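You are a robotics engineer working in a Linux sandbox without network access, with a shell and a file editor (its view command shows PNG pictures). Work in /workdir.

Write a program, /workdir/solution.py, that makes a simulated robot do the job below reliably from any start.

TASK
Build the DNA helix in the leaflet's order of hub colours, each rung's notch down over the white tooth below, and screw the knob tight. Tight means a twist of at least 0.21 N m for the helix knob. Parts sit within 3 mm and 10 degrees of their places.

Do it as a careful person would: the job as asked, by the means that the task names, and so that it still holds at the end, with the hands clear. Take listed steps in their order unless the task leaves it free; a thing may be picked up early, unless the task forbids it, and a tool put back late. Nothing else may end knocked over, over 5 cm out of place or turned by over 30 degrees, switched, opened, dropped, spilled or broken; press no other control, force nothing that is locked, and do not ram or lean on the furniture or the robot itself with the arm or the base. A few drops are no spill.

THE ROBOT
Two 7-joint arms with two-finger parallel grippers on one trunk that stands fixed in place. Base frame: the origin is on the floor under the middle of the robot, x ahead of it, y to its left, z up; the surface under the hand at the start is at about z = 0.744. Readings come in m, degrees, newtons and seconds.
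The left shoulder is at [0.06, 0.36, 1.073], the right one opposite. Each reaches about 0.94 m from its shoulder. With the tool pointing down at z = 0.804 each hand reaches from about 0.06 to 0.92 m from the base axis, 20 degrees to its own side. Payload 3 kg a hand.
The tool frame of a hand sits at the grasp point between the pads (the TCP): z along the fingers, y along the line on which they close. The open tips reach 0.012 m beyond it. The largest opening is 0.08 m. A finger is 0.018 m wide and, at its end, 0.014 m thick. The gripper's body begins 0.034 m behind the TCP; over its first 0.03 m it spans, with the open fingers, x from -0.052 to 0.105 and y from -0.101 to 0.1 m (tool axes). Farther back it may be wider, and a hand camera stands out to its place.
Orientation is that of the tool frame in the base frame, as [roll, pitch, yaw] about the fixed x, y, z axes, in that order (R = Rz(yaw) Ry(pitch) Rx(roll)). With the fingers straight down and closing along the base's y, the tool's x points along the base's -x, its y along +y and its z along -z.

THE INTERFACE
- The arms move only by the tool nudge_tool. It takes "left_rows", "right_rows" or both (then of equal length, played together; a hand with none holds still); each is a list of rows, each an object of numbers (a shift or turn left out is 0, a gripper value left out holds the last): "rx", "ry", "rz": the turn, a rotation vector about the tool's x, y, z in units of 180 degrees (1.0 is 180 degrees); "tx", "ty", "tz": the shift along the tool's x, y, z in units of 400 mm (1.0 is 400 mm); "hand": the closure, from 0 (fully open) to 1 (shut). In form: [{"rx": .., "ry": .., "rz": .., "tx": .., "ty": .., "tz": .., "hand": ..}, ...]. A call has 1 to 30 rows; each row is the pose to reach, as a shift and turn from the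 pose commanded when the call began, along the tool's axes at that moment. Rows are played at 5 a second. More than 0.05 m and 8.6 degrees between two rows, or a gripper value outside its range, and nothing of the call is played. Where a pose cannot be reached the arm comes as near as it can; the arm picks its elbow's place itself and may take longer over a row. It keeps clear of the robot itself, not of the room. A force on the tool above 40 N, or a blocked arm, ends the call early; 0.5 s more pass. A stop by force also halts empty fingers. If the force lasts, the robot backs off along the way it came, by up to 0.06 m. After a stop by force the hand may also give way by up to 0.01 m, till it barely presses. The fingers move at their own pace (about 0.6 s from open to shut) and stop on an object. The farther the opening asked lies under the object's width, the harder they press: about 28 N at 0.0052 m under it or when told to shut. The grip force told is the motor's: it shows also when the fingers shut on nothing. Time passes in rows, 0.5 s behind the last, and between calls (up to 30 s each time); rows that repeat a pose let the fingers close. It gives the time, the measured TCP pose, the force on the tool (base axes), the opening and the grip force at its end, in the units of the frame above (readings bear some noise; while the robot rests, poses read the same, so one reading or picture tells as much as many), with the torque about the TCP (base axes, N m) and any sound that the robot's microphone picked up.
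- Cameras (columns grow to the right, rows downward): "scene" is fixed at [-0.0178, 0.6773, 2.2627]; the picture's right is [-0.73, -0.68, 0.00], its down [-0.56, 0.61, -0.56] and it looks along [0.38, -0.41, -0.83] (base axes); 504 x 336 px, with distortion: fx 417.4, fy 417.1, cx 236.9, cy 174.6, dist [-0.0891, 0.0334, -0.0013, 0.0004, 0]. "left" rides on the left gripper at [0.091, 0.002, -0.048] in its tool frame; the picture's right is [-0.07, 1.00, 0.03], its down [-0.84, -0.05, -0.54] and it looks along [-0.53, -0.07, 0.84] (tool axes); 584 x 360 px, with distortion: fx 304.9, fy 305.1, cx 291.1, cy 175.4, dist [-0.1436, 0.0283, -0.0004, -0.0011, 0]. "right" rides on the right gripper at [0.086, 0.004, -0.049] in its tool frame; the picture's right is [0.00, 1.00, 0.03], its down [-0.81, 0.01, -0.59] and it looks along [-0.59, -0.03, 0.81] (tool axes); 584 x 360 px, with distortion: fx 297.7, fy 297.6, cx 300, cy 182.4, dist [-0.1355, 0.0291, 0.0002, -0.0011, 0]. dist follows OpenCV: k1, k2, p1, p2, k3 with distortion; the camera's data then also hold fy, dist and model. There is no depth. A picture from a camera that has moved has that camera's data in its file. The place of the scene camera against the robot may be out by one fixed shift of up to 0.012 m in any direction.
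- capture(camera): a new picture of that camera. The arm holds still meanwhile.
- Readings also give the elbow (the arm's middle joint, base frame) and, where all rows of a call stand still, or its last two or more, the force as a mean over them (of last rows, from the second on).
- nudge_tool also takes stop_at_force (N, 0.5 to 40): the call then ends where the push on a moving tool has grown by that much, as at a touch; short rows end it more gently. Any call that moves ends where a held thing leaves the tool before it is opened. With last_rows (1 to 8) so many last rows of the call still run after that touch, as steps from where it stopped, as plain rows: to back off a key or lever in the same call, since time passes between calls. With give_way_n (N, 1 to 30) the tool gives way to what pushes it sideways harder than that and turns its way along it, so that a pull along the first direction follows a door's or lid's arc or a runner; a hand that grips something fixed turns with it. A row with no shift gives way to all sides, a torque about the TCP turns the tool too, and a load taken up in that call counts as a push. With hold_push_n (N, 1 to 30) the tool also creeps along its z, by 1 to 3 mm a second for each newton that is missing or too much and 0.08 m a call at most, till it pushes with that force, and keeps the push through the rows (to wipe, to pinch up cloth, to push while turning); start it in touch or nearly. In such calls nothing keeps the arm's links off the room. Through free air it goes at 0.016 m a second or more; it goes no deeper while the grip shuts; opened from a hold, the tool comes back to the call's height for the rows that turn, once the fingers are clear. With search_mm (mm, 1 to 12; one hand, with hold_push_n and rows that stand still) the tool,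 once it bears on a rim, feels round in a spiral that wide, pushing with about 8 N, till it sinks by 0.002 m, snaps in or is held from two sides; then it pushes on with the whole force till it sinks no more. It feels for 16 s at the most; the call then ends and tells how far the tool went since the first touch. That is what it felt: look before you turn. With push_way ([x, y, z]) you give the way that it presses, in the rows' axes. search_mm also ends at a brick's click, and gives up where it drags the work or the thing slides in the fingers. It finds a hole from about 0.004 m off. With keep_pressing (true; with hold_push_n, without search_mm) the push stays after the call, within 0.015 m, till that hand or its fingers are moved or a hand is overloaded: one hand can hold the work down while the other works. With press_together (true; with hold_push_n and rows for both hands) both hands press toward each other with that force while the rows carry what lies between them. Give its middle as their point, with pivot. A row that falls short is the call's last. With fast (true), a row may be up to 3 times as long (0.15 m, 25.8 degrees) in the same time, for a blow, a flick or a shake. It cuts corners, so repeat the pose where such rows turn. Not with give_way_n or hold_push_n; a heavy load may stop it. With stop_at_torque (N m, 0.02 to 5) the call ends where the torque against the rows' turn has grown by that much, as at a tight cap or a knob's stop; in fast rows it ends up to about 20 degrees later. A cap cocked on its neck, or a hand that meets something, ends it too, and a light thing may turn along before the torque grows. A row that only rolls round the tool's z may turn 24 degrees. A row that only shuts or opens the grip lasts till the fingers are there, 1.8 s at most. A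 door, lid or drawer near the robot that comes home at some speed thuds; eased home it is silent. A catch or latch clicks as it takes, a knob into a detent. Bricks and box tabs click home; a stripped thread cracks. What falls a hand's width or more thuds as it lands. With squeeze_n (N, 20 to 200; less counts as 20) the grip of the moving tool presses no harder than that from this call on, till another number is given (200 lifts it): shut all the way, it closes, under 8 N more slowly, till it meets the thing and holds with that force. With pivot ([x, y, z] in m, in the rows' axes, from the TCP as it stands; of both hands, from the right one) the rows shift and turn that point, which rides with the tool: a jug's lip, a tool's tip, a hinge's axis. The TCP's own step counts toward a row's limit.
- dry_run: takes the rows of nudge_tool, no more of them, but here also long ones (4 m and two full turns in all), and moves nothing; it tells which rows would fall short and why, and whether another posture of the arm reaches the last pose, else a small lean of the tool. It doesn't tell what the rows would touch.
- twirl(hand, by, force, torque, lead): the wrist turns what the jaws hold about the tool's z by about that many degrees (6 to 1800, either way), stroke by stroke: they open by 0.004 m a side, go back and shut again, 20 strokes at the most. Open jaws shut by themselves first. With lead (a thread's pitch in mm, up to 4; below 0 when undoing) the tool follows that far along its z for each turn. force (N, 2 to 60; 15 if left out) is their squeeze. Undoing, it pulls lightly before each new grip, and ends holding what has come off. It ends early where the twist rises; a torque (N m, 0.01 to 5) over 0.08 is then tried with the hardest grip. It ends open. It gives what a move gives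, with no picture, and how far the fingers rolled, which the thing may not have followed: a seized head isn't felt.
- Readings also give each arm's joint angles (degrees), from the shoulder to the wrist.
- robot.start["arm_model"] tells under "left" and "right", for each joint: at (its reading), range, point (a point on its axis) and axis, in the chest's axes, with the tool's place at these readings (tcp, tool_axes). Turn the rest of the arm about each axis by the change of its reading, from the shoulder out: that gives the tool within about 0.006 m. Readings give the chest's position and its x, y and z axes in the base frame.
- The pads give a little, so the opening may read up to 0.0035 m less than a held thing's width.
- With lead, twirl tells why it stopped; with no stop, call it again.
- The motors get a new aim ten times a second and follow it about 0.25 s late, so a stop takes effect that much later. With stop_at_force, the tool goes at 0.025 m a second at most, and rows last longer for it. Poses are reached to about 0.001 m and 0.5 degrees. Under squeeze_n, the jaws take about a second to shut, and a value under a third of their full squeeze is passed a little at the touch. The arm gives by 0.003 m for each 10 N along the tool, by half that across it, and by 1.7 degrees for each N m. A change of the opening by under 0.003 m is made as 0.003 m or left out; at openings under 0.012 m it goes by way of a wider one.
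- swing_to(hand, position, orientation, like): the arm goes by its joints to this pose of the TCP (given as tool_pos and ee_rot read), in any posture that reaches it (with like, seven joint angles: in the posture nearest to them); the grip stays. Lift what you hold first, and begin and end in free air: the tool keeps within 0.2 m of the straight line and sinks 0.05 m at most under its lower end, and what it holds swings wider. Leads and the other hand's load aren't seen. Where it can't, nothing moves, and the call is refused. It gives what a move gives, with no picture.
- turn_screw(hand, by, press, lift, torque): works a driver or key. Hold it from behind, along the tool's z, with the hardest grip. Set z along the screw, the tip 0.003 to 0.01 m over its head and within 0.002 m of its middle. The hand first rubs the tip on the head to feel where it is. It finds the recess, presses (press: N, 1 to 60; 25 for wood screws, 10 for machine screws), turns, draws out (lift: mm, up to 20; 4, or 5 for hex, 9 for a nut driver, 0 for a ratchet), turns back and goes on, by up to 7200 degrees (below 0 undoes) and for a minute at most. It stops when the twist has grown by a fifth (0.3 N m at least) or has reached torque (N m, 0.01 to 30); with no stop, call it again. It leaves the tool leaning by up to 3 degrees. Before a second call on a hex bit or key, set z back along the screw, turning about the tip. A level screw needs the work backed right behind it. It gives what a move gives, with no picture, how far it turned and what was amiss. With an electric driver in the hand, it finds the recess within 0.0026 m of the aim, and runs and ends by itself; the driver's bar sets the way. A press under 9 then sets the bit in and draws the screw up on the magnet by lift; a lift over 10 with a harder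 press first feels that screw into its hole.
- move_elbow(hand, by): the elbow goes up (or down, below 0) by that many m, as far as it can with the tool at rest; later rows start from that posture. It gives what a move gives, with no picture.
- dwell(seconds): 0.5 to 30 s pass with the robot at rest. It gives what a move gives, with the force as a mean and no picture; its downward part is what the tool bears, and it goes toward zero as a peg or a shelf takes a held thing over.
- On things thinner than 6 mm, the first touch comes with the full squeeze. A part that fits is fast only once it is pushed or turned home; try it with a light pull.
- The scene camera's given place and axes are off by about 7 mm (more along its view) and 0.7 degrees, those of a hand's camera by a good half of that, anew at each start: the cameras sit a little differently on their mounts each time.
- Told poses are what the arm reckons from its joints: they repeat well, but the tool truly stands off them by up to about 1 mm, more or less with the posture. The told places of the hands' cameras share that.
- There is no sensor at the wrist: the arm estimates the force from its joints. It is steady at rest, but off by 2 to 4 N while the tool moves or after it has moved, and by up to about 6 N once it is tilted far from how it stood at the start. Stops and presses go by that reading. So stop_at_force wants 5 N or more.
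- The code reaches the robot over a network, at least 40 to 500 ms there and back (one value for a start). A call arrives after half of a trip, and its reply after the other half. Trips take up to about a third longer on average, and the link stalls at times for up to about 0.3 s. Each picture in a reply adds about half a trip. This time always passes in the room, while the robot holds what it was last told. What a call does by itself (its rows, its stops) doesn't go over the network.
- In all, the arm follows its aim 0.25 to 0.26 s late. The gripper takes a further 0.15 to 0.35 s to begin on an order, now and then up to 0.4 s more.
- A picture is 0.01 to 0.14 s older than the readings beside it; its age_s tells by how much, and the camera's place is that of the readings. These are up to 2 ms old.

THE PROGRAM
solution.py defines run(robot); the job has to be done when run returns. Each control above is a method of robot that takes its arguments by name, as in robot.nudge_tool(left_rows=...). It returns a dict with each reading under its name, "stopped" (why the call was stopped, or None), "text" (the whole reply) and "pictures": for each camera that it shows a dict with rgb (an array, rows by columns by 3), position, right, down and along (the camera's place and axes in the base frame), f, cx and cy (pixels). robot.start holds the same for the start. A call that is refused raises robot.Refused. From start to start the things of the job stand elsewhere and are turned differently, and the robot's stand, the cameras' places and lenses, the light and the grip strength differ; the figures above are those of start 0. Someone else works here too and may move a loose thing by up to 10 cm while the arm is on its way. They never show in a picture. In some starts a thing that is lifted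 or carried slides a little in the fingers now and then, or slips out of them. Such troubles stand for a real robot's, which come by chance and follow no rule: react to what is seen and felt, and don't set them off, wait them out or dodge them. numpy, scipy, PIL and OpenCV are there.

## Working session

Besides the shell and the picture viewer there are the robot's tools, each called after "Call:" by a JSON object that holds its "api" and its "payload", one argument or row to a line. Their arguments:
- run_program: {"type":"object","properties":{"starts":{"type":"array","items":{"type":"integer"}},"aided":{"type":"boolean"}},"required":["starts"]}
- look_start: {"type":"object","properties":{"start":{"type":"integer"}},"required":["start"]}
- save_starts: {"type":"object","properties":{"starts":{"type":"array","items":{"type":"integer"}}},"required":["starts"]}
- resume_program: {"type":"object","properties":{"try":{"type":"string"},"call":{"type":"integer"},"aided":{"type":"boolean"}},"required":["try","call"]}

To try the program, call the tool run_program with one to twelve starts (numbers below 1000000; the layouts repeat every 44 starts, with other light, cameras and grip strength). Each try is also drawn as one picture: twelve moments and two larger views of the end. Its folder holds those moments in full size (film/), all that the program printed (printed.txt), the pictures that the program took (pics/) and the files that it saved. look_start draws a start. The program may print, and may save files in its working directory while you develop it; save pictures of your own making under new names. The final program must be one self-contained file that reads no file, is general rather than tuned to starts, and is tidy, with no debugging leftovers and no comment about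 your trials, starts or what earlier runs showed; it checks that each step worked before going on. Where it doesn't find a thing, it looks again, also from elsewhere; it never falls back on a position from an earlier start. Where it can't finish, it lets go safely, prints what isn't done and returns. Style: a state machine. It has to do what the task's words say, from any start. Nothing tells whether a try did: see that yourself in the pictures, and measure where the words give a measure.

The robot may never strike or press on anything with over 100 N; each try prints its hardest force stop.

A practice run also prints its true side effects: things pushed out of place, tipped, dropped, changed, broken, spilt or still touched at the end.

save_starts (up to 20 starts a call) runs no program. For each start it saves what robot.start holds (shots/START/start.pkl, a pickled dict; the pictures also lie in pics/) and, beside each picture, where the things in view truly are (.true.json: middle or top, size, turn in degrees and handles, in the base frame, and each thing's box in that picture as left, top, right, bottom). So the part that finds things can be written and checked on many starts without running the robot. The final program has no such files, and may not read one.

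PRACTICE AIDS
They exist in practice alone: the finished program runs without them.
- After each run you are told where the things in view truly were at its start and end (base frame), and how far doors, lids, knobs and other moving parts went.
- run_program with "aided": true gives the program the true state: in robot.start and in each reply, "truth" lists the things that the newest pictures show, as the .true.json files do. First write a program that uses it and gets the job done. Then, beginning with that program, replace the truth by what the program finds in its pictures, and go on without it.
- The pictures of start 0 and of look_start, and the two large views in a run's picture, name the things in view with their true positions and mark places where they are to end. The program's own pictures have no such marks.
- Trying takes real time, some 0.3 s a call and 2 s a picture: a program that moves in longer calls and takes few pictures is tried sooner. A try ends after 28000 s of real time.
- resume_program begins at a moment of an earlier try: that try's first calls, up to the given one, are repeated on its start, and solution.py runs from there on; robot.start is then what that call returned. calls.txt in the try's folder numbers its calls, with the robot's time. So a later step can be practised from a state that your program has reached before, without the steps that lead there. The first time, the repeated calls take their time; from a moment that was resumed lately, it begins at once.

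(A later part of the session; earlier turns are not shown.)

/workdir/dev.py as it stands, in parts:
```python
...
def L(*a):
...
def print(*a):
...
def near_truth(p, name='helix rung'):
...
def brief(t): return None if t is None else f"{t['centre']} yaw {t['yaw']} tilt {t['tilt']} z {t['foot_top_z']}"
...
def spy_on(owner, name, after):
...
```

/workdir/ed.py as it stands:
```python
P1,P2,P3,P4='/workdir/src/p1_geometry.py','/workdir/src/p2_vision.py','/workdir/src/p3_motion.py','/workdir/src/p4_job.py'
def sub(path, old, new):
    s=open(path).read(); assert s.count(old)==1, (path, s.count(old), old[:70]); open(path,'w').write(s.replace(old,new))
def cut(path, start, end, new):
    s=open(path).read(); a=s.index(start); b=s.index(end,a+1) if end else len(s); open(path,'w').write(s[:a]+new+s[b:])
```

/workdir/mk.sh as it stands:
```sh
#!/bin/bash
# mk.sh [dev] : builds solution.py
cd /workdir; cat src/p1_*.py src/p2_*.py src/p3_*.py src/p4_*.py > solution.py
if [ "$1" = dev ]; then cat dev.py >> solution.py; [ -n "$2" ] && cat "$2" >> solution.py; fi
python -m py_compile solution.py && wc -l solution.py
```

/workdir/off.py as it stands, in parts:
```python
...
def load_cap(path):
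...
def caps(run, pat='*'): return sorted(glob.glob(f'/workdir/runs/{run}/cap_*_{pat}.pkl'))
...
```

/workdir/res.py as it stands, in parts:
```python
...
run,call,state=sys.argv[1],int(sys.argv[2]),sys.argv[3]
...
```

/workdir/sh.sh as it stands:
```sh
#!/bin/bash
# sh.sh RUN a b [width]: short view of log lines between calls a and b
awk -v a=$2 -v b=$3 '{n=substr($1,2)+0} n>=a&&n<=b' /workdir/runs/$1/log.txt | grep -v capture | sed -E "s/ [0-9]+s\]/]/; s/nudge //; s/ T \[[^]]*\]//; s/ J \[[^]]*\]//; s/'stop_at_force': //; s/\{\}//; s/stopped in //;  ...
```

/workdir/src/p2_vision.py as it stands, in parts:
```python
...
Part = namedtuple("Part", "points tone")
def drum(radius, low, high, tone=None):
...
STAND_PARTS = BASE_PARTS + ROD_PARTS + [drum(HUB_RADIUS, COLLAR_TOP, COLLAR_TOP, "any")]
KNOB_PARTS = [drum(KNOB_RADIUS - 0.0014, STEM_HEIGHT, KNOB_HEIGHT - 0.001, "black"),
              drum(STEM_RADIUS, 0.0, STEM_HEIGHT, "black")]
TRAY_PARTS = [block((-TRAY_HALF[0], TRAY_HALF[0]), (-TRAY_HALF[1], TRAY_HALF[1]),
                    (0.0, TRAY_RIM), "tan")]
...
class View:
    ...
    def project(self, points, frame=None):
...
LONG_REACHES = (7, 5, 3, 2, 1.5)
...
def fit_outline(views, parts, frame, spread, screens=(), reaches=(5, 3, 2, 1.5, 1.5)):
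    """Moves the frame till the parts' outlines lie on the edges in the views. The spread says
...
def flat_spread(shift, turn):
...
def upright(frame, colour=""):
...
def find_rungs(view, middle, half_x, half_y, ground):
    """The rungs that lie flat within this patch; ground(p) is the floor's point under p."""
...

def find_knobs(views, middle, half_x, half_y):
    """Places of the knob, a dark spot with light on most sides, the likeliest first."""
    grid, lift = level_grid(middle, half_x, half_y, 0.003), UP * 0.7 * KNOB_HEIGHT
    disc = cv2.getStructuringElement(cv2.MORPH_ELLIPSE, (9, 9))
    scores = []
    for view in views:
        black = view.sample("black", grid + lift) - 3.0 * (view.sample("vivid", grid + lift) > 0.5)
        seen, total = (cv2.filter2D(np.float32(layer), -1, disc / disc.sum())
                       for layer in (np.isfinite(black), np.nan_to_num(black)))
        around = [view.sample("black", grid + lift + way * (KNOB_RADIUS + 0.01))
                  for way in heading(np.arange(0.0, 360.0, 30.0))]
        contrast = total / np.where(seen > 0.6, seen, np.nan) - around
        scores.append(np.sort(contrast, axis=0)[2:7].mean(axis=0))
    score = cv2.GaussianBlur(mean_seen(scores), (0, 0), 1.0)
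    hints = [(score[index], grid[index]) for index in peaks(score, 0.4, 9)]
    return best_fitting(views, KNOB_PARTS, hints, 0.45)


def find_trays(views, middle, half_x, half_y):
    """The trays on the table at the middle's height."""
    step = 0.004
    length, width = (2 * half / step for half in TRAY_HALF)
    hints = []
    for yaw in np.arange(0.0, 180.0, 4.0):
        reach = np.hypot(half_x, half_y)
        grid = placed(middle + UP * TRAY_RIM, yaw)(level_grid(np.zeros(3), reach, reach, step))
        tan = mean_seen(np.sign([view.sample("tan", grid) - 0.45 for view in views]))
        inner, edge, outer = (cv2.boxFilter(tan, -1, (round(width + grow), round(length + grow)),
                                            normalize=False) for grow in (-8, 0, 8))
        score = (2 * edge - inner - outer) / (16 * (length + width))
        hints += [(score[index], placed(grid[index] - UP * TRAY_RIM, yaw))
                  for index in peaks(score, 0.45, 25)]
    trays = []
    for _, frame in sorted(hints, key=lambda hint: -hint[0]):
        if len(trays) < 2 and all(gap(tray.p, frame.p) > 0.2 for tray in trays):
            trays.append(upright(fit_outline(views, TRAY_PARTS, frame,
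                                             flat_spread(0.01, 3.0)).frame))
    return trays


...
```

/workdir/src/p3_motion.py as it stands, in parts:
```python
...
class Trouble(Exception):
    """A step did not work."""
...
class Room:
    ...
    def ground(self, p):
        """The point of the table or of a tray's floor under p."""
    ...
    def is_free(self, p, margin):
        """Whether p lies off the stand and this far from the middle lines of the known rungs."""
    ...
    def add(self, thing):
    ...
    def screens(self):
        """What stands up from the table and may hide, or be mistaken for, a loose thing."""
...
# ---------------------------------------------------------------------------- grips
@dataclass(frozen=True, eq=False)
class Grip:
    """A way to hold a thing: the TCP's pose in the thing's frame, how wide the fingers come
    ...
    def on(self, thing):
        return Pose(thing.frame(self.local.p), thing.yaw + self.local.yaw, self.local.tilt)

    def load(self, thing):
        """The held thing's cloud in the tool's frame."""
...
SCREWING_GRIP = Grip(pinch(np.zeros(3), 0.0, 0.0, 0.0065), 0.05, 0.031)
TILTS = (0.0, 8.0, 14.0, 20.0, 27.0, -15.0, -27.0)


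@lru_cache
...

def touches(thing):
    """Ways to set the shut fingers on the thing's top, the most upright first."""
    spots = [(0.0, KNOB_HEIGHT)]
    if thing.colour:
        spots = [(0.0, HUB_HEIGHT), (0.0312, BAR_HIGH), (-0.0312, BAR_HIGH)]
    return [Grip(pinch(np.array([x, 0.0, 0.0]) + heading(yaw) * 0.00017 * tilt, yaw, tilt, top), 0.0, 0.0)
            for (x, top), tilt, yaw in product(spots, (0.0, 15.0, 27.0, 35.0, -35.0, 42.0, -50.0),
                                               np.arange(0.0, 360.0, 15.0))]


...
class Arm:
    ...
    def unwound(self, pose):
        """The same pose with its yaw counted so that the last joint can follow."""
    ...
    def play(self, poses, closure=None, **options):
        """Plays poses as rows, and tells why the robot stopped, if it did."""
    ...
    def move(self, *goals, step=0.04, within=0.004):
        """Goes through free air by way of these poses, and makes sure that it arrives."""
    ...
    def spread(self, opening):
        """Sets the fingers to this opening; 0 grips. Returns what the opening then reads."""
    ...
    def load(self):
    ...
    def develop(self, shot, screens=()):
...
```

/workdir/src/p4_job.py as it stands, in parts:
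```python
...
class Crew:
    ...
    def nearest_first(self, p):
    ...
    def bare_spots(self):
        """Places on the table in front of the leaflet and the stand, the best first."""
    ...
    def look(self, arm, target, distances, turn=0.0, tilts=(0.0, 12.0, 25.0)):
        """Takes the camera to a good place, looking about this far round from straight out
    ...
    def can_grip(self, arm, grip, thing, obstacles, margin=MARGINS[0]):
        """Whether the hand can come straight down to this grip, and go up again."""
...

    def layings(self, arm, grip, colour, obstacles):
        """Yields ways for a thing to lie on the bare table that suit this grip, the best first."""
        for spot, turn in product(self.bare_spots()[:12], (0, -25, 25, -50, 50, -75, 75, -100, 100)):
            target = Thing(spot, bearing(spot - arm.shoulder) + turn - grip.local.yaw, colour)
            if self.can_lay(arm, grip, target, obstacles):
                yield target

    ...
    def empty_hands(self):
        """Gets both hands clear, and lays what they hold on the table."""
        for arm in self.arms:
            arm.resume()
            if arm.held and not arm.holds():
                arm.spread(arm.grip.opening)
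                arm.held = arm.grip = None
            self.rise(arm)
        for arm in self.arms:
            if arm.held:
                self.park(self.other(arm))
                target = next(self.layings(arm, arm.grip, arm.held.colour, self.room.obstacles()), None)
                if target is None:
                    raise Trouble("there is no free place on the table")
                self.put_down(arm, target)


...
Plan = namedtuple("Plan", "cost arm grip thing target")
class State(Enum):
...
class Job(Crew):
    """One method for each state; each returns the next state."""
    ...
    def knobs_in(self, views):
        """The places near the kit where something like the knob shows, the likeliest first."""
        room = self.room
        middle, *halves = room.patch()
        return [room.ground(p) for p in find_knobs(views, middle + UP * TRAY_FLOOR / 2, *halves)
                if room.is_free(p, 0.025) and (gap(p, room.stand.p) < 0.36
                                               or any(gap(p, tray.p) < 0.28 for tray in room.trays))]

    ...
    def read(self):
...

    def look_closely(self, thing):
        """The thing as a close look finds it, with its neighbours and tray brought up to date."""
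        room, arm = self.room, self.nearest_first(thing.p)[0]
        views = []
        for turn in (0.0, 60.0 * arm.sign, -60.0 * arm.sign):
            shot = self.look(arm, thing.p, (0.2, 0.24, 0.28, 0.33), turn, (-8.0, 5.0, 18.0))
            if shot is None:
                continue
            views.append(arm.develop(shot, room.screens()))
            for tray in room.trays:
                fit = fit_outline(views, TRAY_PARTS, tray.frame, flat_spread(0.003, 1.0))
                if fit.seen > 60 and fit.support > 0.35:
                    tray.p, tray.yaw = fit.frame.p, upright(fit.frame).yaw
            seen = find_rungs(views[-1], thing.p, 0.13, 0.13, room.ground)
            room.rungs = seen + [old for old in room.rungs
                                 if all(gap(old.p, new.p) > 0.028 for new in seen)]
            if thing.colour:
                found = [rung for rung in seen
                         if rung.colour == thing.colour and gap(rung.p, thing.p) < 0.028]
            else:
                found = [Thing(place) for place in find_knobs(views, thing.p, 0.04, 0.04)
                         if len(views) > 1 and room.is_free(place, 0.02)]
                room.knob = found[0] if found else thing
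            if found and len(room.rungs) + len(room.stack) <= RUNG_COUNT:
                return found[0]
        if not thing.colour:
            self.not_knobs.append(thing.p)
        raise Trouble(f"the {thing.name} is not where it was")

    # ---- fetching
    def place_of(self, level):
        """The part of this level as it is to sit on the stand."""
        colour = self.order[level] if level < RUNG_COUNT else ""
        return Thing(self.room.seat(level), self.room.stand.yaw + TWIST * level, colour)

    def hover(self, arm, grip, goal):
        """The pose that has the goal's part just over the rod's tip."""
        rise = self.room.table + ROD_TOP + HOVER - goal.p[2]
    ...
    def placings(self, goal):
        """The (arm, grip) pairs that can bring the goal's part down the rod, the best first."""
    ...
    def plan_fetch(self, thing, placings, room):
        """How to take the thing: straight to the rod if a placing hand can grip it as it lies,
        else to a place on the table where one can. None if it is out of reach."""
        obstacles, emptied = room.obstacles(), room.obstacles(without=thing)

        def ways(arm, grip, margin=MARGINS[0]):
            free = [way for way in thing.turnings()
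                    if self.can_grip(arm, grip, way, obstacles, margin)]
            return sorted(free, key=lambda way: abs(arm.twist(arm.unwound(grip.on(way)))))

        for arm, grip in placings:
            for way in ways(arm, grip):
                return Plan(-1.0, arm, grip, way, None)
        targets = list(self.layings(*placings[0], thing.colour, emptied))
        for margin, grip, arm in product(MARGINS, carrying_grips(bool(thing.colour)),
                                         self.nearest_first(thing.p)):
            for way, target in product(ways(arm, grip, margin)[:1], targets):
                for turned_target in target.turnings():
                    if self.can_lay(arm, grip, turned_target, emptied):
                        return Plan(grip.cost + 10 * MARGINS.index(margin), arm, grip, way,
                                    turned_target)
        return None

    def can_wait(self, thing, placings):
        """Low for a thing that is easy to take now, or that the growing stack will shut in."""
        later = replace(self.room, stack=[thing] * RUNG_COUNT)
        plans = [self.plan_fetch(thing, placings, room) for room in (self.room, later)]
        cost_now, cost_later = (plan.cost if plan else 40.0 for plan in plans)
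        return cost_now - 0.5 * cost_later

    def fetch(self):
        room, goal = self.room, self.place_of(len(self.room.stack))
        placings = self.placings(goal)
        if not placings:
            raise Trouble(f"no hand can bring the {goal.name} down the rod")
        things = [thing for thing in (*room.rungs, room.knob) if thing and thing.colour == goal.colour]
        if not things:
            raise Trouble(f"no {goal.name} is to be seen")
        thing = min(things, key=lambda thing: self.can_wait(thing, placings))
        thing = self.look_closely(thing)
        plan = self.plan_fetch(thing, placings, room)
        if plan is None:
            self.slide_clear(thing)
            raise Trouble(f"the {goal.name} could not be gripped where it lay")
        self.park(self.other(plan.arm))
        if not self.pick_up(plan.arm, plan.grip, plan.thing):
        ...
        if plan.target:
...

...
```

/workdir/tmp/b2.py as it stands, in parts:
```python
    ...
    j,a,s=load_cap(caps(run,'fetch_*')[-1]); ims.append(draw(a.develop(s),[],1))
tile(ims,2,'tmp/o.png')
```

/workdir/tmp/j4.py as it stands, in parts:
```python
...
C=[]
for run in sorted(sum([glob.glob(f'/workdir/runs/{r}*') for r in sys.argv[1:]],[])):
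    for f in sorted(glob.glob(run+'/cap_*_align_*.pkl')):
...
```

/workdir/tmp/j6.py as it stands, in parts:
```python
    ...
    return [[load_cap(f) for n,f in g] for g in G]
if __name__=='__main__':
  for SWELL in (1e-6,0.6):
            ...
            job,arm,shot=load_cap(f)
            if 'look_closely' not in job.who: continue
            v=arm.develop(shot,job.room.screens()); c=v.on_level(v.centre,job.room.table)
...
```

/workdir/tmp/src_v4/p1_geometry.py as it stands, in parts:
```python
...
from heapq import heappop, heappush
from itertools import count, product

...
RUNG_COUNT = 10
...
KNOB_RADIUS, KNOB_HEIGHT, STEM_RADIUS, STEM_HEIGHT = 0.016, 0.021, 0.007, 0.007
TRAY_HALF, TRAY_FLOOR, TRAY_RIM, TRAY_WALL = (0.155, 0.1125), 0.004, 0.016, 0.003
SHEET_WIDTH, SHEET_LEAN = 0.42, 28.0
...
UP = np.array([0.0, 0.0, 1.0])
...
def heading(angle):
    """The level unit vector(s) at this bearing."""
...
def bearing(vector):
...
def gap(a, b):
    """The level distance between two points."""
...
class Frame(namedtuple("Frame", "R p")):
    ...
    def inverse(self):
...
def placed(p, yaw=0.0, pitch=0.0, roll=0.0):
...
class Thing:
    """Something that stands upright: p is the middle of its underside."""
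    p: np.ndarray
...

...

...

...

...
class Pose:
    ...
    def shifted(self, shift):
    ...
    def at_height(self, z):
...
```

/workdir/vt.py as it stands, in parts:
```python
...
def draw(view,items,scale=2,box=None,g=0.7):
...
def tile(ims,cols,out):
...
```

```bash
cd /workdir && ls runs/025_start7/st_07[4-9]* runs/025_start68/st_06[6-9]* runs/025_start19/st_07[78]* | xargs -n1 basename | tr '\n' ' '
cat > tmp/x1.py <<'EOF'
def _go(job):
    real = Job.align
    def stop(self): L('reached align'); return State.DONE
    Job.align = stop
    job.patience = 40
    job.run(State.FETCH)
EOF
n=$(ls runs/025_start7/st_07[5-6]*_fetch.pkl | head -1 | grep -o 'st_[0-9]*' | cut -c4- | sed 's/^0//'); python res.py 025_start7 $n fetch tmp/x1.py
```

```text
st_0777_check_rung.pkl st_0787_recover.pkl st_0668_check_rung.pkl st_0672_fetch.pkl st_0675_recover.pkl st_0680_survey.pkl st_0692_fetch.pkl st_0695_recover.pkl st_0699_survey.pkl st_0742_survey.pkl st_0758_fetch.pkl st_0765_recover.pkl st_0768_survey.pkl st_0780_fetch.pkl st_0787_recover.pkl st_0791_survey.pkl 2186 solution.py
025_start7 758
```

Call:
{"api": "resume_program", "payload": {
  "try": "025_start7",
  "call": 758,
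  "aided": true
}}

```text
start 7: the program ran to its end; ended at 1303 s after 80 calls; force stops 0; side effects: helix knob is still touched; picture: runs/026_start7/film.png
truly, at the start (base frame, m): helix stand middle [0.694, 0.013, 0.837], turned 101.0 degrees; helix rung middle [0.675, 0.372, 0.755], turned 88.0 degrees; helix rung middle [0.624, 0.208, 0.755], turned 105.0 degrees; helix rung middle [0.74, -0.175, 0.755], turned -85.0 degrees; helix rung middle [0.673, -0.317, 0.755], turned 94.0 degrees; helix rung middle [0.806, -0.168, 0.755], turned 90.0 degrees; helix rung middle [0.777, 0.223, 0.755], turned -84.0 degrees; helix rung middle [0.777, -0.304, 0.755], turned 74.0 degrees; helix rung middle [0.691, 0.217, 0.755], turned -91.0 degrees; helix rung middle [0.678, -0.156, 0.755], turned 106.0 degrees; helix rung middle [0.616, 0.356, 0.755], turned -85.0 degrees; helix knob middle [0.901, -0.293, 0.752], turned -49.0 degrees; left rung tray middle [0.686, 0.28, 0.75], turned -81.0 degrees; right rung tray middle [0.751, -0.244, 0.75], turned -87.0 degrees; helix leaflet middle [0.956, 0.047, 0.874], turned -81.0 degrees
truly, at the end (base frame, m): helix stand middle [0.695, 0.013, 0.837], turned 101.0 degrees; helix rung middle [0.695, 0.013, 0.852], turned -84.0 degrees; helix rung middle [0.695, 0.013, 0.792], turned 132.0 degrees; helix rung middle [0.695, 0.013, 0.807], turned 168.0 degrees; helix rung middle [0.694, 0.013, 0.912], turned 60.0 degrees; helix rung middle [0.694, 0.013, 0.822], turned -156.0 degrees; helix rung middle [0.694, 0.013, 0.897], turned 24.0 degrees; helix rung middle [0.695, 0.013, 0.867], turned -48.0 degrees; helix rung middle [0.694, 0.012, 0.882], turned -12.0 degrees; helix rung middle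 [0.694, 0.013, 0.777], turned 96.0 degrees; helix rung middle [0.695, 0.013, 0.837], turned -120.0 degrees; helix knob middle [0.512, -0.026, 0.805], turned -75.0 degrees; right rung tray middle [0.751, -0.244, 0.75], turned -87.0 degrees; left rung tray middle [0.686, 0.28, 0.75], turned -81.0 degrees; helix leaflet middle [0.956, 0.047, 0.874], turned -81.0 degrees
[772] FETCH: the knob could not be gripped where it lay
calls 838 clock 1303.2
```

```bash
cd /workdir && ./sh.sh 026_start7 763 773 170; grep -E "close|pick " runs/026_start7/log.txt | cut -c1-130; python res.py 025_start68 672 fetch tmp/x1.py
```

```text
[763] r 9 [0.8246,-0.0944,0.9318] [-179.9,17.7,129.5] F [3.1,1.4,-0.3] op 0.0799 
[764] r 1 [0.8246,-0.0946,0.9319] [-179.9,17.7,129.5] F [3.1,1.3,-0.3] op 0.0799 
[765] close [ 0.9291 -0.2205 0.7416] 0.0 true [0.93,-0.222,0.752] yaw -48.0 tilt 0 z [0.742,0.763]
[766] r 1 [0.8245,-0.0946,0.9318] [-179.9,17.7,129.5] F [3.0,1.3,-0.2] op 0.0 
[767] r 1 [0.8246,-0.0946,0.9318] [-179.9,17.7,129.5] F [3.1,1.3,-0.3] op 0.0 
[768] r 13 [0.9289,-0.22,0.8275] [179.9,34.8,-164.9] F [1.3,2.6,1.3] op 0.0 
[769] r 5 [0.9294,-0.2201,0.7895] [179.9,34.8,-164.9] F [0.3,2.3,0.1] op 0.0 
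[770] r 10 {6.0} [0.9291,-0.2205,0.778] [179.9,34.8,-164.9] F [0.0,1.0,1.7] op 0.0 
[771] r 21 {'hold_push_n': 6.0,'push_way': [0.573576436351046,0.0,0.8191520442889918]} [0.9,-0.2267,0.7746] [179.9,34.9,-164.9] F [0.3,2.1,3.4] op 0.0 
[772] r 6 [0.9001,-0.2264,0.8239] [179.9,34.8,-164.9] F [1.6,2.6,1.8] op 0.0 
[772] PRINT FETCH: the knob could not be gripped where it lay
[772] STATE recover level 10
[773] l 2 {8.0} [0.3799,0.4497,1.0717] [-179.8,-0.2,-179.7] F [0.4,-1.5,1.8] op 0.0799 
[765 1186s] close  [ 0.9291 -0.2205  0.7416] 0.0 true [0.93, -0.222, 0.752] yaw -48.0 tilt 0 z [0.742, 0.763]
[797 1237s] close  [ 0.9132 -0.2266  0.7416] 0.0 true [0.914, -0.226, 0.755] yaw -56.0 tilt 44 z [0.732, 0.777]
[809 1255s] pick True right w 0.031 tilt 27.0 op 0.041 cost 1.4 true [0.914, -0.227, 0.804] yaw -56.0 tilt 44 z [0.782, 0.827]
[825 1282s] close  [ 0.5087 -0.0251  0.7416] 0.0 true [0.514, -0.026, 0.755] yaw -76.0 tilt 44 z [0.732, 0.777]
[838 1303s] pick True left w 0.031 tilt 0.0 op 0.05 cost 0.0 true [0.512, -0.026, 0.805] yaw -75.0 tilt 44 z [0.783, 0.827]
2186 solution.py
025_start68 672
```

Call:
{"api": "resume_program", "payload": {
  "try": "025_start68",
  "call": 672,
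  "aided": true
}}

```text
start 68: the program ran to its end; ended at 1330 s after 40 calls; force stops 0; side effects: helix rung7 is still touched; picture: runs/027_start68/film.png
truly, at the start (base frame, m): helix stand middle [0.689, -0.273, 0.835], turned -48.0 degrees; helix rung middle [0.786, -0.069, 0.753], turned -86.0 degrees; helix rung middle [0.599, -0.435, 0.753], turned -92.0 degrees; helix rung middle [0.677, -0.447, 0.753], turned -91.0 degrees; helix rung middle [0.642, -0.577, 0.753], turned -99.0 degrees; helix rung middle [0.72, -0.054, 0.753], turned -104.0 degrees; helix rung middle [0.849, -0.085, 0.753], turned -94.0 degrees; helix rung middle [0.57, -0.578, 0.753], turned 74.0 degrees; helix rung middle [0.897, 0.091, 0.753], turned 156.0 degrees; helix rung middle [0.772, 0.072, 0.753], turned 74.0 degrees; helix rung middle [0.745, -0.485, 0.753], turned -103.0 degrees; helix knob middle [0.796, -0.584, 0.75], turned 114.0 degrees; right rung tray middle [0.664, -0.521, 0.748], turned -100.0 degrees; left rung tray middle [0.804, -0.01, 0.748], turned -111.0 degrees
truly, at the end (base frame, m): helix stand middle [0.689, -0.273, 0.835], turned -48.0 degrees; helix rung middle [0.688, -0.273, 0.775], turned -49.0 degrees; helix rung middle [0.689, -0.273, 0.79], turned -13.0 degrees; helix rung middle [0.689, -0.273, 0.805], turned 23.0 degrees; helix rung middle [0.689, -0.274, 0.82], turned 59.0 degrees; helix rung middle [0.72, -0.053, 0.753], turned -104.0 degrees; helix rung middle [0.85, -0.084, 0.753], turned -95.0 degrees; helix rung middle [0.689, -0.273, 0.865], turned 167.0 degrees; helix rung middle [0.517, -0.149, 0.799], turned 153.0 degrees; helix rung middle [0.689, -0.273, 0.85], turned 131.0 degrees; helix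 rung middle [0.689, -0.273, 0.835], turned 95.0 degrees; helix knob middle [0.796, -0.584, 0.75], turned 114.0 degrees; left rung tray middle [0.805, -0.009, 0.748], turned -111.0 degrees; right rung tray middle [0.664, -0.521, 0.748], turned -100.0 degrees
calls 712 clock 1329.9
```

```bash
cd /workdir && python - <<'EOF'
import glob,re,json
for f in sorted(glob.glob('runs/02[145]*/log.txt')):
    L=open(f).read().split('\n'); n=0
    for i,l in enumerate(L):
        if '] pick True' in l: n+=1
        if 'left the tool' in l and 'STOP' in l:
            P=[re.findall(r'\[(\d+) (\d+)s\].*nudge . (\d+) .*?(\[[-\d., ]+\])',x) for x in L[i-4:i+1]]
            print(f[5:16],'picks',n,[(p[0][1],p[0][2],p[0][3]) for p in P if p][-2:],re.findall(r'row \d+',l))
T=set()
for f in glob.glob('shots/*/pics/*.true.json'):
    for t in json.load(open(f))['things']:
        if 'knob' in t['name'] or t['name']=='helix rung': T.add((t['name'],t['tilt']))
print(T)
EOF
```

```text
024_start27 picks 5 [('523', '1', '[0.4814, -0.1478, 0.7654]'), ('525', '6', '[0.4803, -0.1482, 0.8148]')] ['row 6']
024_start27 picks 11 [('870', '6', '[0.4766, -0.1335, 0.8138]'), ('872', '17', '[0.5572, -0.181, 0.8818]')] ['row 6']
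024_start6/ picks 6 [('663', '6', '[0.7928, -0.3346, 0.8112]'), ('665', '26', '[0.7003, -0.3386, 0.8135]')] ['row 5']
024_start6/ picks 19 [('1396', '6', '[0.865, -0.3382, 0.8123]'), ('1401', '30', '[0.5592, -0.064, 0.8106]')] ['row 27']
025_start13 picks 0 [('217', '1', '[0.7292, 0.2893, 0.7501]'), ('218', '6', '[0.7293, 0.2897, 0.8002]')] ['row 6']
025_start19 picks 14 [('1095', '1', '[0.8086, -0.1889, 0.7492]'), ('1097', '6', '[0.8088, -0.1891, 0.7902]')] ['row 5']
025_start32 picks 1 [('217', '6', '[0.6882, 0.2482, 0.8049]'), ('219', '16', '[0.6132, 0.0564, 0.8029]')] ['row 9']
025_start46 picks 7 [('752', '1', '[0.491, -0.0917, 0.7562]'), ('754', '6', '[0.491, -0.0915, 0.8059]')] ['row 6']
025_start46 picks 12 [('1134', '6', '[0.8081, -0.2455, 0.8077]'), ('1140', '30', '[0.4381, -0.1465, 0.8119]')] ['row 24']
025_start68 picks 3 [('439', '1', '[0.5434, -0.0394, 0.7559]'), ('441', '6', '[0.543, -0.0389, 0.8054]')] ['row 6']
025_start69 picks 6 [('528', '1', '[0.7479, 0.3393, 0.7662]'), ('530', '6', '[0.748, 0.3388, 0.8046]')] ['row 4']
025_start69 picks 9 [('723', '1', '[0.8017, 0.1514, 0.7657]'), ('724', '6', '[0.8006, 0.1516, 0.8067]')] ['row 5']
{('helix knob', 0), ('helix rung', 0)}
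```

```bash
cd /workdir && cat > tmp/e.py <<'EOF'
import sys; sys.path.insert(0,'/workdir')
from ed import *
cut(P1,'''    """Something that stands upright''','''@dataclass(frozen=True, eq=False)
class Pose''','''    """Something that rests on a floor: p is the point under its middle. Only the knob, which
    has no colour, can lean: when it has fallen over, its top points along the yaw."""
    p: np.ndarray
    yaw: float = 0.0
    colour: str = ""
    lean: float = 0.0

    @property
    def frame(self):
        if not self.lean:
            return placed(self.p, self.yaw)
        sine, cosine = abs(np.sin(np.radians(self.lean))), np.cos(np.radians(self.lean))
        height = max(STEM_RADIUS * sine + HEAD_MIDDLE * cosine,
                     HEAD_RADIUS * sine + (HEAD_MIDDLE - STEM_HEIGHT) * abs(cosine))
        return placed(self.p + UP * height, self.yaw, self.lean) @ placed(-UP * HEAD_MIDDLE)

    @property
    def name(self):
        return f"{self.colour} rung" if self.colour else "knob"

    def turnings(self):
        """All ways to tell how it lies; there are several for the knob, as it is round."""
        if self.colour:
            return [self]
        if self.lean % 180:
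            return [self, replace(self, yaw=self.yaw + 180.0, lean=-self.lean)]
        return [replace(self, yaw=yaw) for yaw in range(0, 360, 20)]


''')
sub(P1,'''TRAY_HALF, TRAY_FLOOR''','''HEAD_RADIUS, HEAD_MIDDLE, FALLEN_LEAN = 0.0146, 0.014, 44.0
TRAY_HALF, TRAY_FLOOR''')
sub(P2,'drum(KNOB_RADIUS - 0.0014,','drum(HEAD_RADIUS,')
sub(P2,'''def find_trays(''','''def knob_as_it_lies(views, place):
    """The knob at about this place: upright, leaning on its rim, on its side or on its head."""
    options = []
    for lean, yaw in ((0.0, 0.0), (180.0, 0.0), *product((FALLEN_LEAN, 90.0), range(0, 360, 40))):
        rest = Thing(np.zeros(3), lean=lean).frame
        fit = fit_outline(views, [Part(rest(part.points), part.tone) for part in KNOB_PARTS],
                          placed(place, yaw), flat_spread(0.005, 15.0), reaches=LONG_REACHES)
        options.append((fit.support + 0.08 * (lean == 0), replace(upright(fit.frame), lean=lean)))
    return max(options, key=lambda option: option[0])[1]


def find_trays(''')
sub(P3,'''        return Pose(thing.frame(self.local.p), thing.yaw + self.local.yaw, self.local.tilt)
''','''        return Pose(thing.frame(self.local.p), thing.yaw + self.local.yaw,
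                    self.local.tilt - thing.lean)
''')
sub(P3,'''def touches(thing):''','''def righting_grip(knob, tilt):
    """The grip on the two sides of a fallen knob's head, with the hand at this tilt."""
    spot = knob.p + UP * (0.0165 if knob.lean == 180 else 0.021)
    return Grip(Pose(knob.frame.inverse()(spot), 0.0, tilt + knob.lean), 0.045, 0.031)


def touches(thing):''')
sub(P4,'''    def layings(self, arm, grip, colour, obstacles):
        """Yields ways for a thing to lie''','''    def layings(self, arm, grip, thing, obstacles):
        """Yields ways for the thing to lie''')
sub(P4,'target = Thing(spot, bearing(spot - arm.shoulder) + turn - grip.local.yaw, colour)',
       'target = replace(thing, p=spot, yaw=bearing(spot - arm.shoulder) + turn - grip.local.yaw)')
sub(P4,'self.layings(arm, arm.grip, arm.held.colour,','self.layings(arm, arm.grip, arm.held,')
sub(P4,'self.layings(*placings[0], thing.colour, emptied)','self.layings(*placings[0], thing, emptied)')
sub(P4,'''                found = [Thing(place) for place in find_knobs(views, thing.p, 0.04, 0.04)
''','''                found = [knob_as_it_lies(views, place)
                         for place in find_knobs(views, thing.p, 0.04, 0.04)
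''')
sub(P4,'''    def can_wait(self''','''    def plan_righting(self, knob):
        """How to take a fallen knob and set it down as near to upright as the hand can turn it."""
        obstacles = self.room.obstacles(without=knob)
        holds = [(arm, righting_grip(way, tilt), way) for tilt, arm, way
                 in product(RIGHTING_TILTS, self.nearest_first(knob.p), knob.turnings())]
        holds = [hold for hold in holds if self.can_grip(*hold, obstacles)]
        for lean, (arm, grip, way) in product(np.arange(0.0, knob.lean, 10.0), holds):
            tipped = replace(way, lean=np.copysign(lean, way.lean))
            if min(RIGHTING_TILTS) <= grip.on(tipped).tilt <= max(RIGHTING_TILTS):
                for target in self.layings(arm, grip, tipped, obstacles):
                    return Plan(0.0, arm, grip, way, target)
        return None

    def can_wait(self''')
sub(P4,'''        plan = self.plan_fetch(thing, placings, room)
        if plan is None:''','''        plan = thing.lean and self.plan_righting(thing) or self.plan_fetch(thing, placings, room)
        if plan is None:''')
sub(P4,'''            free = [way for way in thing.turnings()
''','''            free = [way for way in replace(thing, lean=0.0).turnings()
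''')
sub(P4,'''        for arm, grip in placings:
            for way in ways(arm, grip):
                return Plan(-1.0, arm, grip, way, None)
        targets = list(self.layings(*placings[0], thing, emptied))
''','''        for arm, grip in [] if thing.lean else placings:
            for way in ways(arm, grip):
                return Plan(-1.0, arm, grip, way, None)
        targets = list(self.layings(*placings[0], replace(thing, lean=0.0), emptied))
''')
sub(P3,'''TILTS = (0.0, 8.0, 14.0, 20.0, 27.0, -15.0, -27.0)
''','''TILTS = (0.0, 8.0, 14.0, 20.0, 27.0, -15.0, -27.0)
RIGHTING_TILTS = (-25.0, 20.0, -35.0, 10.0, -15.0, 0.0, 27.0, -45.0, -53.0)
''')
EOF
python tmp/e.py; cat > tmp/n1.py <<'EOF'
exec(open('/workdir/tmp/j6.py').read().split("if __name__")[0])
src=open('/workdir/src/p2_vision.py').read(); a=src.index('def knob_as_it_lies'); exec(src[a:src.index('def find_trays')].replace('return max(options, key=lambda option: option[0])[1]','return options').replace('knob_as_it_lies','opts'))
ims=[]
for run in sorted(sum([glob.glob(f'/workdir/runs/{r}*') for r in sys.argv[1:]],[])):
    ns=[int(l[1:].split()[0]) for l in open(run+'/log.txt') if '] close  [' in l or 'knob is not where' in l][:int(os.environ.get('N',2))]
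    for n in ns:
        L=[load_cap(f) for f in caps(run.split('/')[-1],'fetch_*') if n-11<int(os.path.basename(f)[4:8])<=n]; L=[x for x in L if 'look_closely' in x[0].who]
        job=L[-1][0]; views=[a.develop(s,job.room.screens()) for j,a,s in L]; t=near_truth(job,np.zeros(3),'helix knob')
        if not t: continue
        P=find_knobs(views,job.room.knob.p,0.04,0.04); t0=time.time()
        o=opts(views,P[0] if P else job.room.ground(t['centre'])); best=max(o,key=lambda x:x[0])[1]
        print(run[-11:],n,len(views),len(P),'true',t['tilt'],'->',best.lean,[round(float(max(s for s,k in o if k.lean==l)),2) for l in (0,44,90,180)],((best.frame((0,0,.0105))-t['centre'])*1000).round(1))
        if t['tilt'] or best.lean:
            for v in views[:2]:
                c=v.project(best.p+UP*.01); ims.append(draw(v,[(best.frame,KNOB_PARTS,())],3,(c[0]-35,c[1]-35,c[0]+35,c[1]+35),0.5))
if ims: tile(ims[:24],8,'tmp/o.png')
EOF
python tmp/n1.py 024 025 026
```

```text
024_start27 839 2 1 true 0 -> 0.0 [0.78, 0.66, 0.59, 0.33] [ 1.  -1.3  0.1]
024_start27 866 2 1 true 0 -> 0.0 [0.92, 0.7, 0.51, 0.59] [ 1.  -0.2  0.1]
/024_start6 975 2 1 true 0 -> 0.0 [0.88, 0.56, 0.5, 0.61] [-0.4  0.1  0.5]
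/024_start6 1000 2 1 true 0 -> 0.0 [0.77, 0.68, 0.5, 0.49] [-0.8 -0.4  0.5]
025_start13 789 3 1 true 0 -> 0.0 [0.84, 0.5, 0.47, 0.47] [-1.2 -0.9 -0.6]
025_start13 815 2 1 true 0 -> 0.0 [0.91, 0.61, 0.48, 0.56] [-0.1 -1.1 -0.6]
025_start16 783 2 1 true 0 -> 0.0 [0.99, 0.69, 0.56, 0.62] [-0.8  0.7  0.2]
025_start32 845 2 1 true 0 -> 0.0 [0.7, 0.62, 0.49, 0.54] [ 0.  -0.4  0.7]
025_start32 870 2 1 true 0 -> 0.0 [0.73, 0.65, 0.54, 0.45] [-0.5 -0.   0.7]
025_start35 771 2 1 true 0 -> 0.0 [0.81, 0.5, 0.55, 0.44] [-0.4 -0.2  0.6]
025_start35 800 3 1 true 0 -> 0.0 [0.82, 0.52, 0.41, 0.49] [ 0.8 -0.4  0.6]
025_start42 665 2 1 true 0 -> 0.0 [0.99, 0.64, 0.55, 0.54] [-0.4  0.1  0.9]
025_start42 691 2 1 true 0 -> 0.0 [0.83, 0.67, 0.48, 0.54] [ 0.3 -0.   0.9]
025_start46 847 2 1 true 0 -> 0.0 [0.85, 0.55, 0.49, 0.3] [ 0.8 -0.8  0.8]
025_start46 873 2 1 true 0 -> 0.0 [0.7, 0.53, 0.45, 0.58] [ 0.8 -0.   0.8]
025_start69 764 2 1 true 0 -> 0.0 [0.93, 0.59, 0.58, 0.72] [-0.7  0.6  0.3]
025_start69 788 2 1 true 0 -> 0.0 [0.88, 0.75, 0.6, 0.6] [-0.7  0.   0.3]
/025_start7 732 2 1 true 0 -> 0.0 [0.98, 0.66, 0.51, 0.52] [-0.2  1.4  0.1]
/025_start7 765 2 1 true 0 -> 0.0 [1.01, 0.54, 0.5, 0.58] [-0.7  1.3  0.1]
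/026_start7 765 2 1 true 0 -> 0.0 [0.97, 0.51, 0.52, 0.58] [-0.9  1.4  0.1]
/026_start7 797 2 1 true 44 -> 44.0 [0.58, 0.84, 0.7, 0.36] [ 0.1  0.7 -0.7]
```

View /workdir/tmp/o.png

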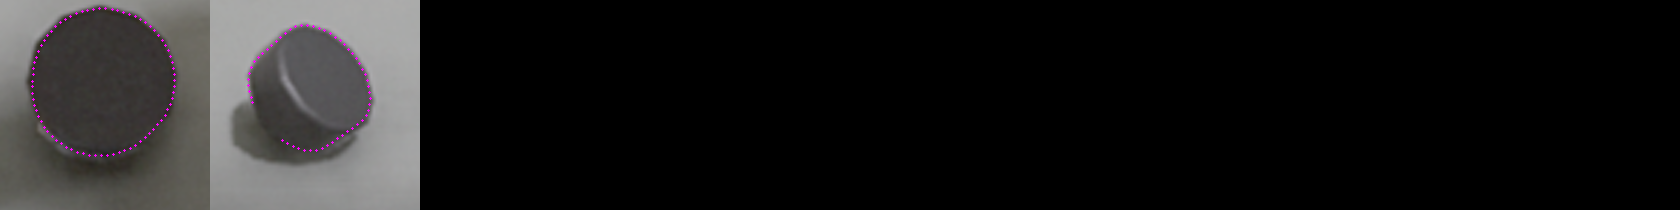

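```bash
cd /workdir && cat > tmp/n2.py <<'EOF'
exec(open('/workdir/tmp/n1.py').read().split("ims=[]")[0])
C=[]
for run in sorted(glob.glob('/workdir/runs/02[456]*')):
    for n in [int(l[1:].split()[0]) for l in open(run+'/log.txt') if '] close  [' in l][:3]:
        L=[load_cap(f) for f in caps(run.split('/')[-1],'fetch_*') if n-11<int(os.path.basename(f)[4:8])<=n]; L=[x for x in L if 'look_closely' in x[0].who]
        job=L[-1][0]; t=near_truth(job,np.zeros(3),'helix knob'); C.append(([a.develop(s,job.room.screens()) for j,a,s in L],job.room.ground(t['centre']),t['tilt']))
def head(r,c,lo,hi): return Part(np.vstack([drum(r,lo+c,hi-c).points,drum(r-c,lo,hi).points]),'black')
for r,c,lo,hi,rs in ((.0146,0,.007,.02,.007),(.0155,.0015,.007,.021,.007),(.0155,.002,.0065,.021,.007),(.0155,.001,.008,.021,.007),(.0155,.0015,.007,.021,.008),(.0151,.001,.007,.0205,.007)):
    KNOB_PARTS=[head(r,c,lo,hi),drum(rs,0,lo,'black')]; M=[]
    for views,p,t in C:
        o=opts(views,p); s=lambda f:max(x-0.08*(k.lean==0) for x,k in o if f(k.lean)); M.append((s(lambda l:l==t),s(lambda l:l==t)-s(lambda l:l!=t)))
    M=np.array(M); print(r,c,lo,hi,rs,M.mean(0).round(3),np.sort(M[:,1])[:5].round(2),M[-2:,1].round(2))
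EOF
python tmp/n2.py
```

```text
0.0146 0 0.007 0.02 0.007 [0.784 0.17 ] [-0.02  0.    0.02  0.02  0.03] [ 0.14 -0.02]
0.0155 0.0015 0.007 0.021 0.007 [0.713 0.106] [-0.05 -0.05 -0.03 -0.01 -0.01] [ 0.14 -0.01]
0.0155 0.002 0.0065 0.021 0.007 [0.697 0.085] [-0.11 -0.06 -0.02 -0.02 -0.  ] [0.1  0.01]
0.0155 0.001 0.008 0.021 0.007 [0.713 0.112] [-0.05 -0.03 -0.02 -0.02 -0.01] [0.12 0.12]
0.0155 0.0015 0.007 0.021 0.008 [0.723 0.107] [-0.06 -0.04 -0.03 -0.02 -0.01] [ 0.14 -0.02]
0.0151 0.001 0.007 0.0205 0.007 [0.752 0.133] [-0.06 -0.06 -0.01 -0.    0.02] [0.13 0.02]
```

```bash
cd /workdir && cat > tmp/e.py <<'EOF'
import sys; sys.path.insert(0,'/workdir')
from ed import *
cut(P4,'    def look_closely(self','    # ---- fetching','''    def close_views(self, place, tilts):
        """Yields close views from several sides, bringing the rungs and trays there up to date."""
        room, arm = self.room, self.nearest_first(place)[0]
        for turn in np.array([0.0, 60.0, -60.0, 25.0]) * arm.sign:
            shot = self.look(arm, place, (0.2, 0.24, 0.28, 0.33), turn, tilts)
            if shot is None:
                continue
            view = arm.develop(shot, room.screens())
            for tray in room.trays:
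                fit = fit_outline([view], TRAY_PARTS, tray.frame, flat_spread(0.003, 1.0))
                if fit.seen > 60 and fit.support > 0.35:
                    tray.p, tray.yaw = fit.frame.p, upright(fit.frame).yaw
            seen = find_rungs(view, place, 0.13, 0.13, room.ground)
            room.rungs = seen + [old for old in room.rungs
                                 if all(gap(old.p, new.p) > 0.028 for new in seen)]
            if len(room.rungs) + len(room.stack) > RUNG_COUNT:
                raise Trouble("a rung has been moved")
            yield view

    def look_closely(self, thing):
        """The thing as a close look finds it."""
        room = self.room
        if thing.colour:
            for _ in self.close_views(thing.p, (-8.0, 5.0, 18.0)):
                for rung in room.rungs:
                    if rung is not thing and rung.colour == thing.colour and gap(rung.p, thing.p) < 0.028:
                        return rung
        else:
            views = list(islice(self.close_views(thing.p, (22.0, 12.0, 0.0)), 3))
            for place in views and find_knobs(views, thing.p, 0.04, 0.04, 0.0):
                support, knob = knob_as_it_lies(views, room.ground(place))
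                if support > 0.5 and room.is_free(knob.p, 0.02):
                    room.knob = knob
                    return knob
            self.not_knobs.append(thing.p)
        raise Trouble(f"the {thing.name} is not where it was")

''')
sub(P1,'import count, product','import count, islice, product')
sub(P2,'def find_knobs(views, middle, half_x, half_y):','def find_knobs(views, middle, half_x, half_y, support):')
sub(P2,'KNOB_PARTS, hints, 0.45)','KNOB_PARTS, hints, support)')
sub(P4,'middle + UP * TRAY_FLOOR / 2, *halves)','middle + UP * TRAY_FLOOR / 2, *halves, 0.4)')
sub(P2,'''    return max(options, key=lambda option: option[0])[1]''','''    return max(options, key=lambda option: option[0])''')
sub(P2,'''    """The knob at about this place: upright, leaning on its rim, on its side or on its head."""''','''    """(support, knob) at about this place: upright, on its head, on its rim or on its side."""''')
EOF
python tmp/e.py
cat > tmp/x2.py <<'EOF'
def _go(job):
    drops = [(0, 0.03), (0, 0.0), (-75, 0.0), (-75, 0.04), (25, 0.04), (-85, -0.04)]
    def fling(self):
        arm = self.placer
        if not drops: return State.DONE
        tilt, speed = drops.pop(0)
        spot = self.bare_spots()[0]
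        pose = arm.unwound(Pose(spot + UP * 0.085, bearing(spot - arm.shoulder) + (110 * -arm.sign if tilt < 0 else 0), tilt))
        arm.move(arm.aim.shifted(UP * .05)); arm.move(pose.at_height(arm.aim.p[2]), pose)
        way = heading(pose.yaw) * speed
        if speed:
            arm.move(pose.shifted(-2 * way))
            arm.play([pose.shifted(k * way) for k in (-1, 0, 1)], closure=0.3)
        arm.spread(0.06); arm.held = arm.grip = None
        arm.play([arm.aim] * 6); arm.view(); L('DROP', tilt, speed)
        return State.RECOVER
    Job.align = fling
    job.patience = 300
    job.run(State.FETCH)
spy_on(G, 'knob_as_it_lies', lambda r, v, p: L('lies', len(v), round(r[0], 2), r[1].lean, round(r[1].yaw), r[1].p, brief(near_truth(p, 'helix knob'))))
spy_on(Job, 'plan_righting', lambda r, j, k: L('righting', r and (r.arm.side, r.grip.on(r.thing).tilt, r.grip.on(r.target).tilt, r.target.lean)))
EOF
ls runs/025_start42/st_06[5-9]*; python res.py 025_start42 $(ls runs/025_start42/st_06[7-9]*_fetch.pkl | head -1 | grep -o 'st_[0-9]*' | cut -c5-) fetch tmp/x2.py
```

```text
runs/025_start42/st_0654_check_rung.pkl
runs/025_start42/st_0658_fetch.pkl
runs/025_start42/st_0682_fetch.pkl
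2253 solution.py
025_start42 682
```

Call:
{"api": "resume_program", "payload": {
  "try": "025_start42",
  "call": 682,
  "aided": true
}}

```text
start 42: the program ran to its end; ended at 3566 s after 1544 calls; force stops 0; side effects: none; picture: runs/028_start42/film.png
truly, at the start (base frame, m): helix stand middle [0.741, -0.053, 0.835], turned -71.0 degrees; helix rung middle [0.831, -0.192, 0.753], turned 112.0 degrees; helix rung middle [0.781, 0.16, 0.753], turned 87.0 degrees; helix rung middle [0.742, 0.322, 0.753], turned 91.0 degrees; helix rung middle [0.713, -0.395, 0.753], turned -97.0 degrees; helix rung middle [0.812, 0.297, 0.753], turned 109.0 degrees; helix rung middle [0.627, 0.333, 0.749], turned -95.0 degrees; helix rung middle [0.755, -0.215, 0.753], turned -86.0 degrees; helix rung middle [0.68, -0.254, 0.753], turned -83.0 degrees; helix rung middle [0.78, -0.357, 0.753], turned -109.0 degrees; helix rung middle [0.715, 0.154, 0.753], turned 67.0 degrees; helix knob middle [0.911, -0.262, 0.75], turned -8.0 degrees; left rung tray middle [0.79, 0.217, 0.748], turned -102.0 degrees; right rung tray middle [0.768, -0.296, 0.748], turned -81.0 degrees
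truly, at the end (base frame, m): helix stand middle [0.741, -0.053, 0.835], turned -71.0 degrees; helix rung middle [0.741, -0.054, 0.85], turned 109.0 degrees; helix rung middle [0.742, -0.053, 0.88], turned -179.0 degrees; helix rung middle [0.741, -0.053, 0.805], turned 1.0 degrees; helix rung middle [0.741, -0.053, 0.91], turned -107.0 degrees; helix rung middle [0.741, -0.053, 0.835], turned 73.0 degrees; helix rung middle [0.741, -0.053, 0.775], turned -71.0 degrees; helix rung middle [0.741, -0.053, 0.865], turned 145.0 degrees; helix rung middle [0.741, -0.053, 0.79], turned -35.0 degrees; helix rung middle [0.741, -0.054, 0.895], turned -143.0 degrees; helix rung middle [0.741, -0.053, 0.82], turned 37.0 degrees; helix knob middle [0.512, -0.105, 0.755], turned 43.0 degrees
[827] FETCH: the knob did not come into the hand
[863] FETCH: the knob did not come into the hand
[897] FETCH: the knob did not come into the hand
[931] FETCH: the knob did not come into the hand
[965] FETCH: the knob did not come into the hand
[999] FETCH: the knob did not come into the hand
[1033] FETCH: the knob did not come into the hand
[1067] FETCH: the knob did not come into the hand
[1101] FETCH: the knob did not come into the hand
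[1135] FETCH: the knob did not come into the hand
[1169] FETCH: the knob did not come into the hand
[1203] FETCH: the knob did not come into the hand
[1237] FETCH: the knob did not come into the hand
[1271] FETCH: the knob did not come into the hand
[1305] FETCH: the knob did not come into the hand
[1339] FETCH: the knob did not come into the hand
[1373] FETCH: the knob did not come into the hand
[1407] FETCH: the knob did not come into the hand
[1441] FETCH: the knob did not come into the hand
[1475] FETCH: the knob did not come into the hand
[1509] FETCH: the knob did not come into the hand
[1543] FETCH: the knob did not come into the hand
[1577] FETCH: the knob did not come into the hand
[1611] FETCH: the knob did not come into the hand
[1645] FETCH: the knob did not come into the hand
[1679] FETCH: the knob did not come into the hand
[1713] FETCH: the knob did not come into the hand
[1747] FETCH: the knob did not come into the hand
[1781] FETCH: the knob did not come into the hand
[1815] FETCH: the knob did not come into the hand
[1849] FETCH: the knob did not come into the hand
[1883] FETCH: the knob did not come into the hand
[1917] FETCH: the knob did not come into the hand
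[1951] FETCH: the knob did not come into the hand
[1985] FETCH: the knob did not come into the hand
[2019] FETCH: the knob did not come into the hand
[2053] FETCH: the knob did not come into the hand
[2087] FETCH: the knob did not come into the hand
[2121] FETCH: the knob did not come into the hand
[2155] FETCH: the knob did not come into the hand
[2189] FETCH: the knob did not come into the hand
[2223] FETCH: the knob did not come into the hand
[2226] Not done: 0 rungs are still to be set, and the knob is not tight.
calls 2226 clock 3565.6
```

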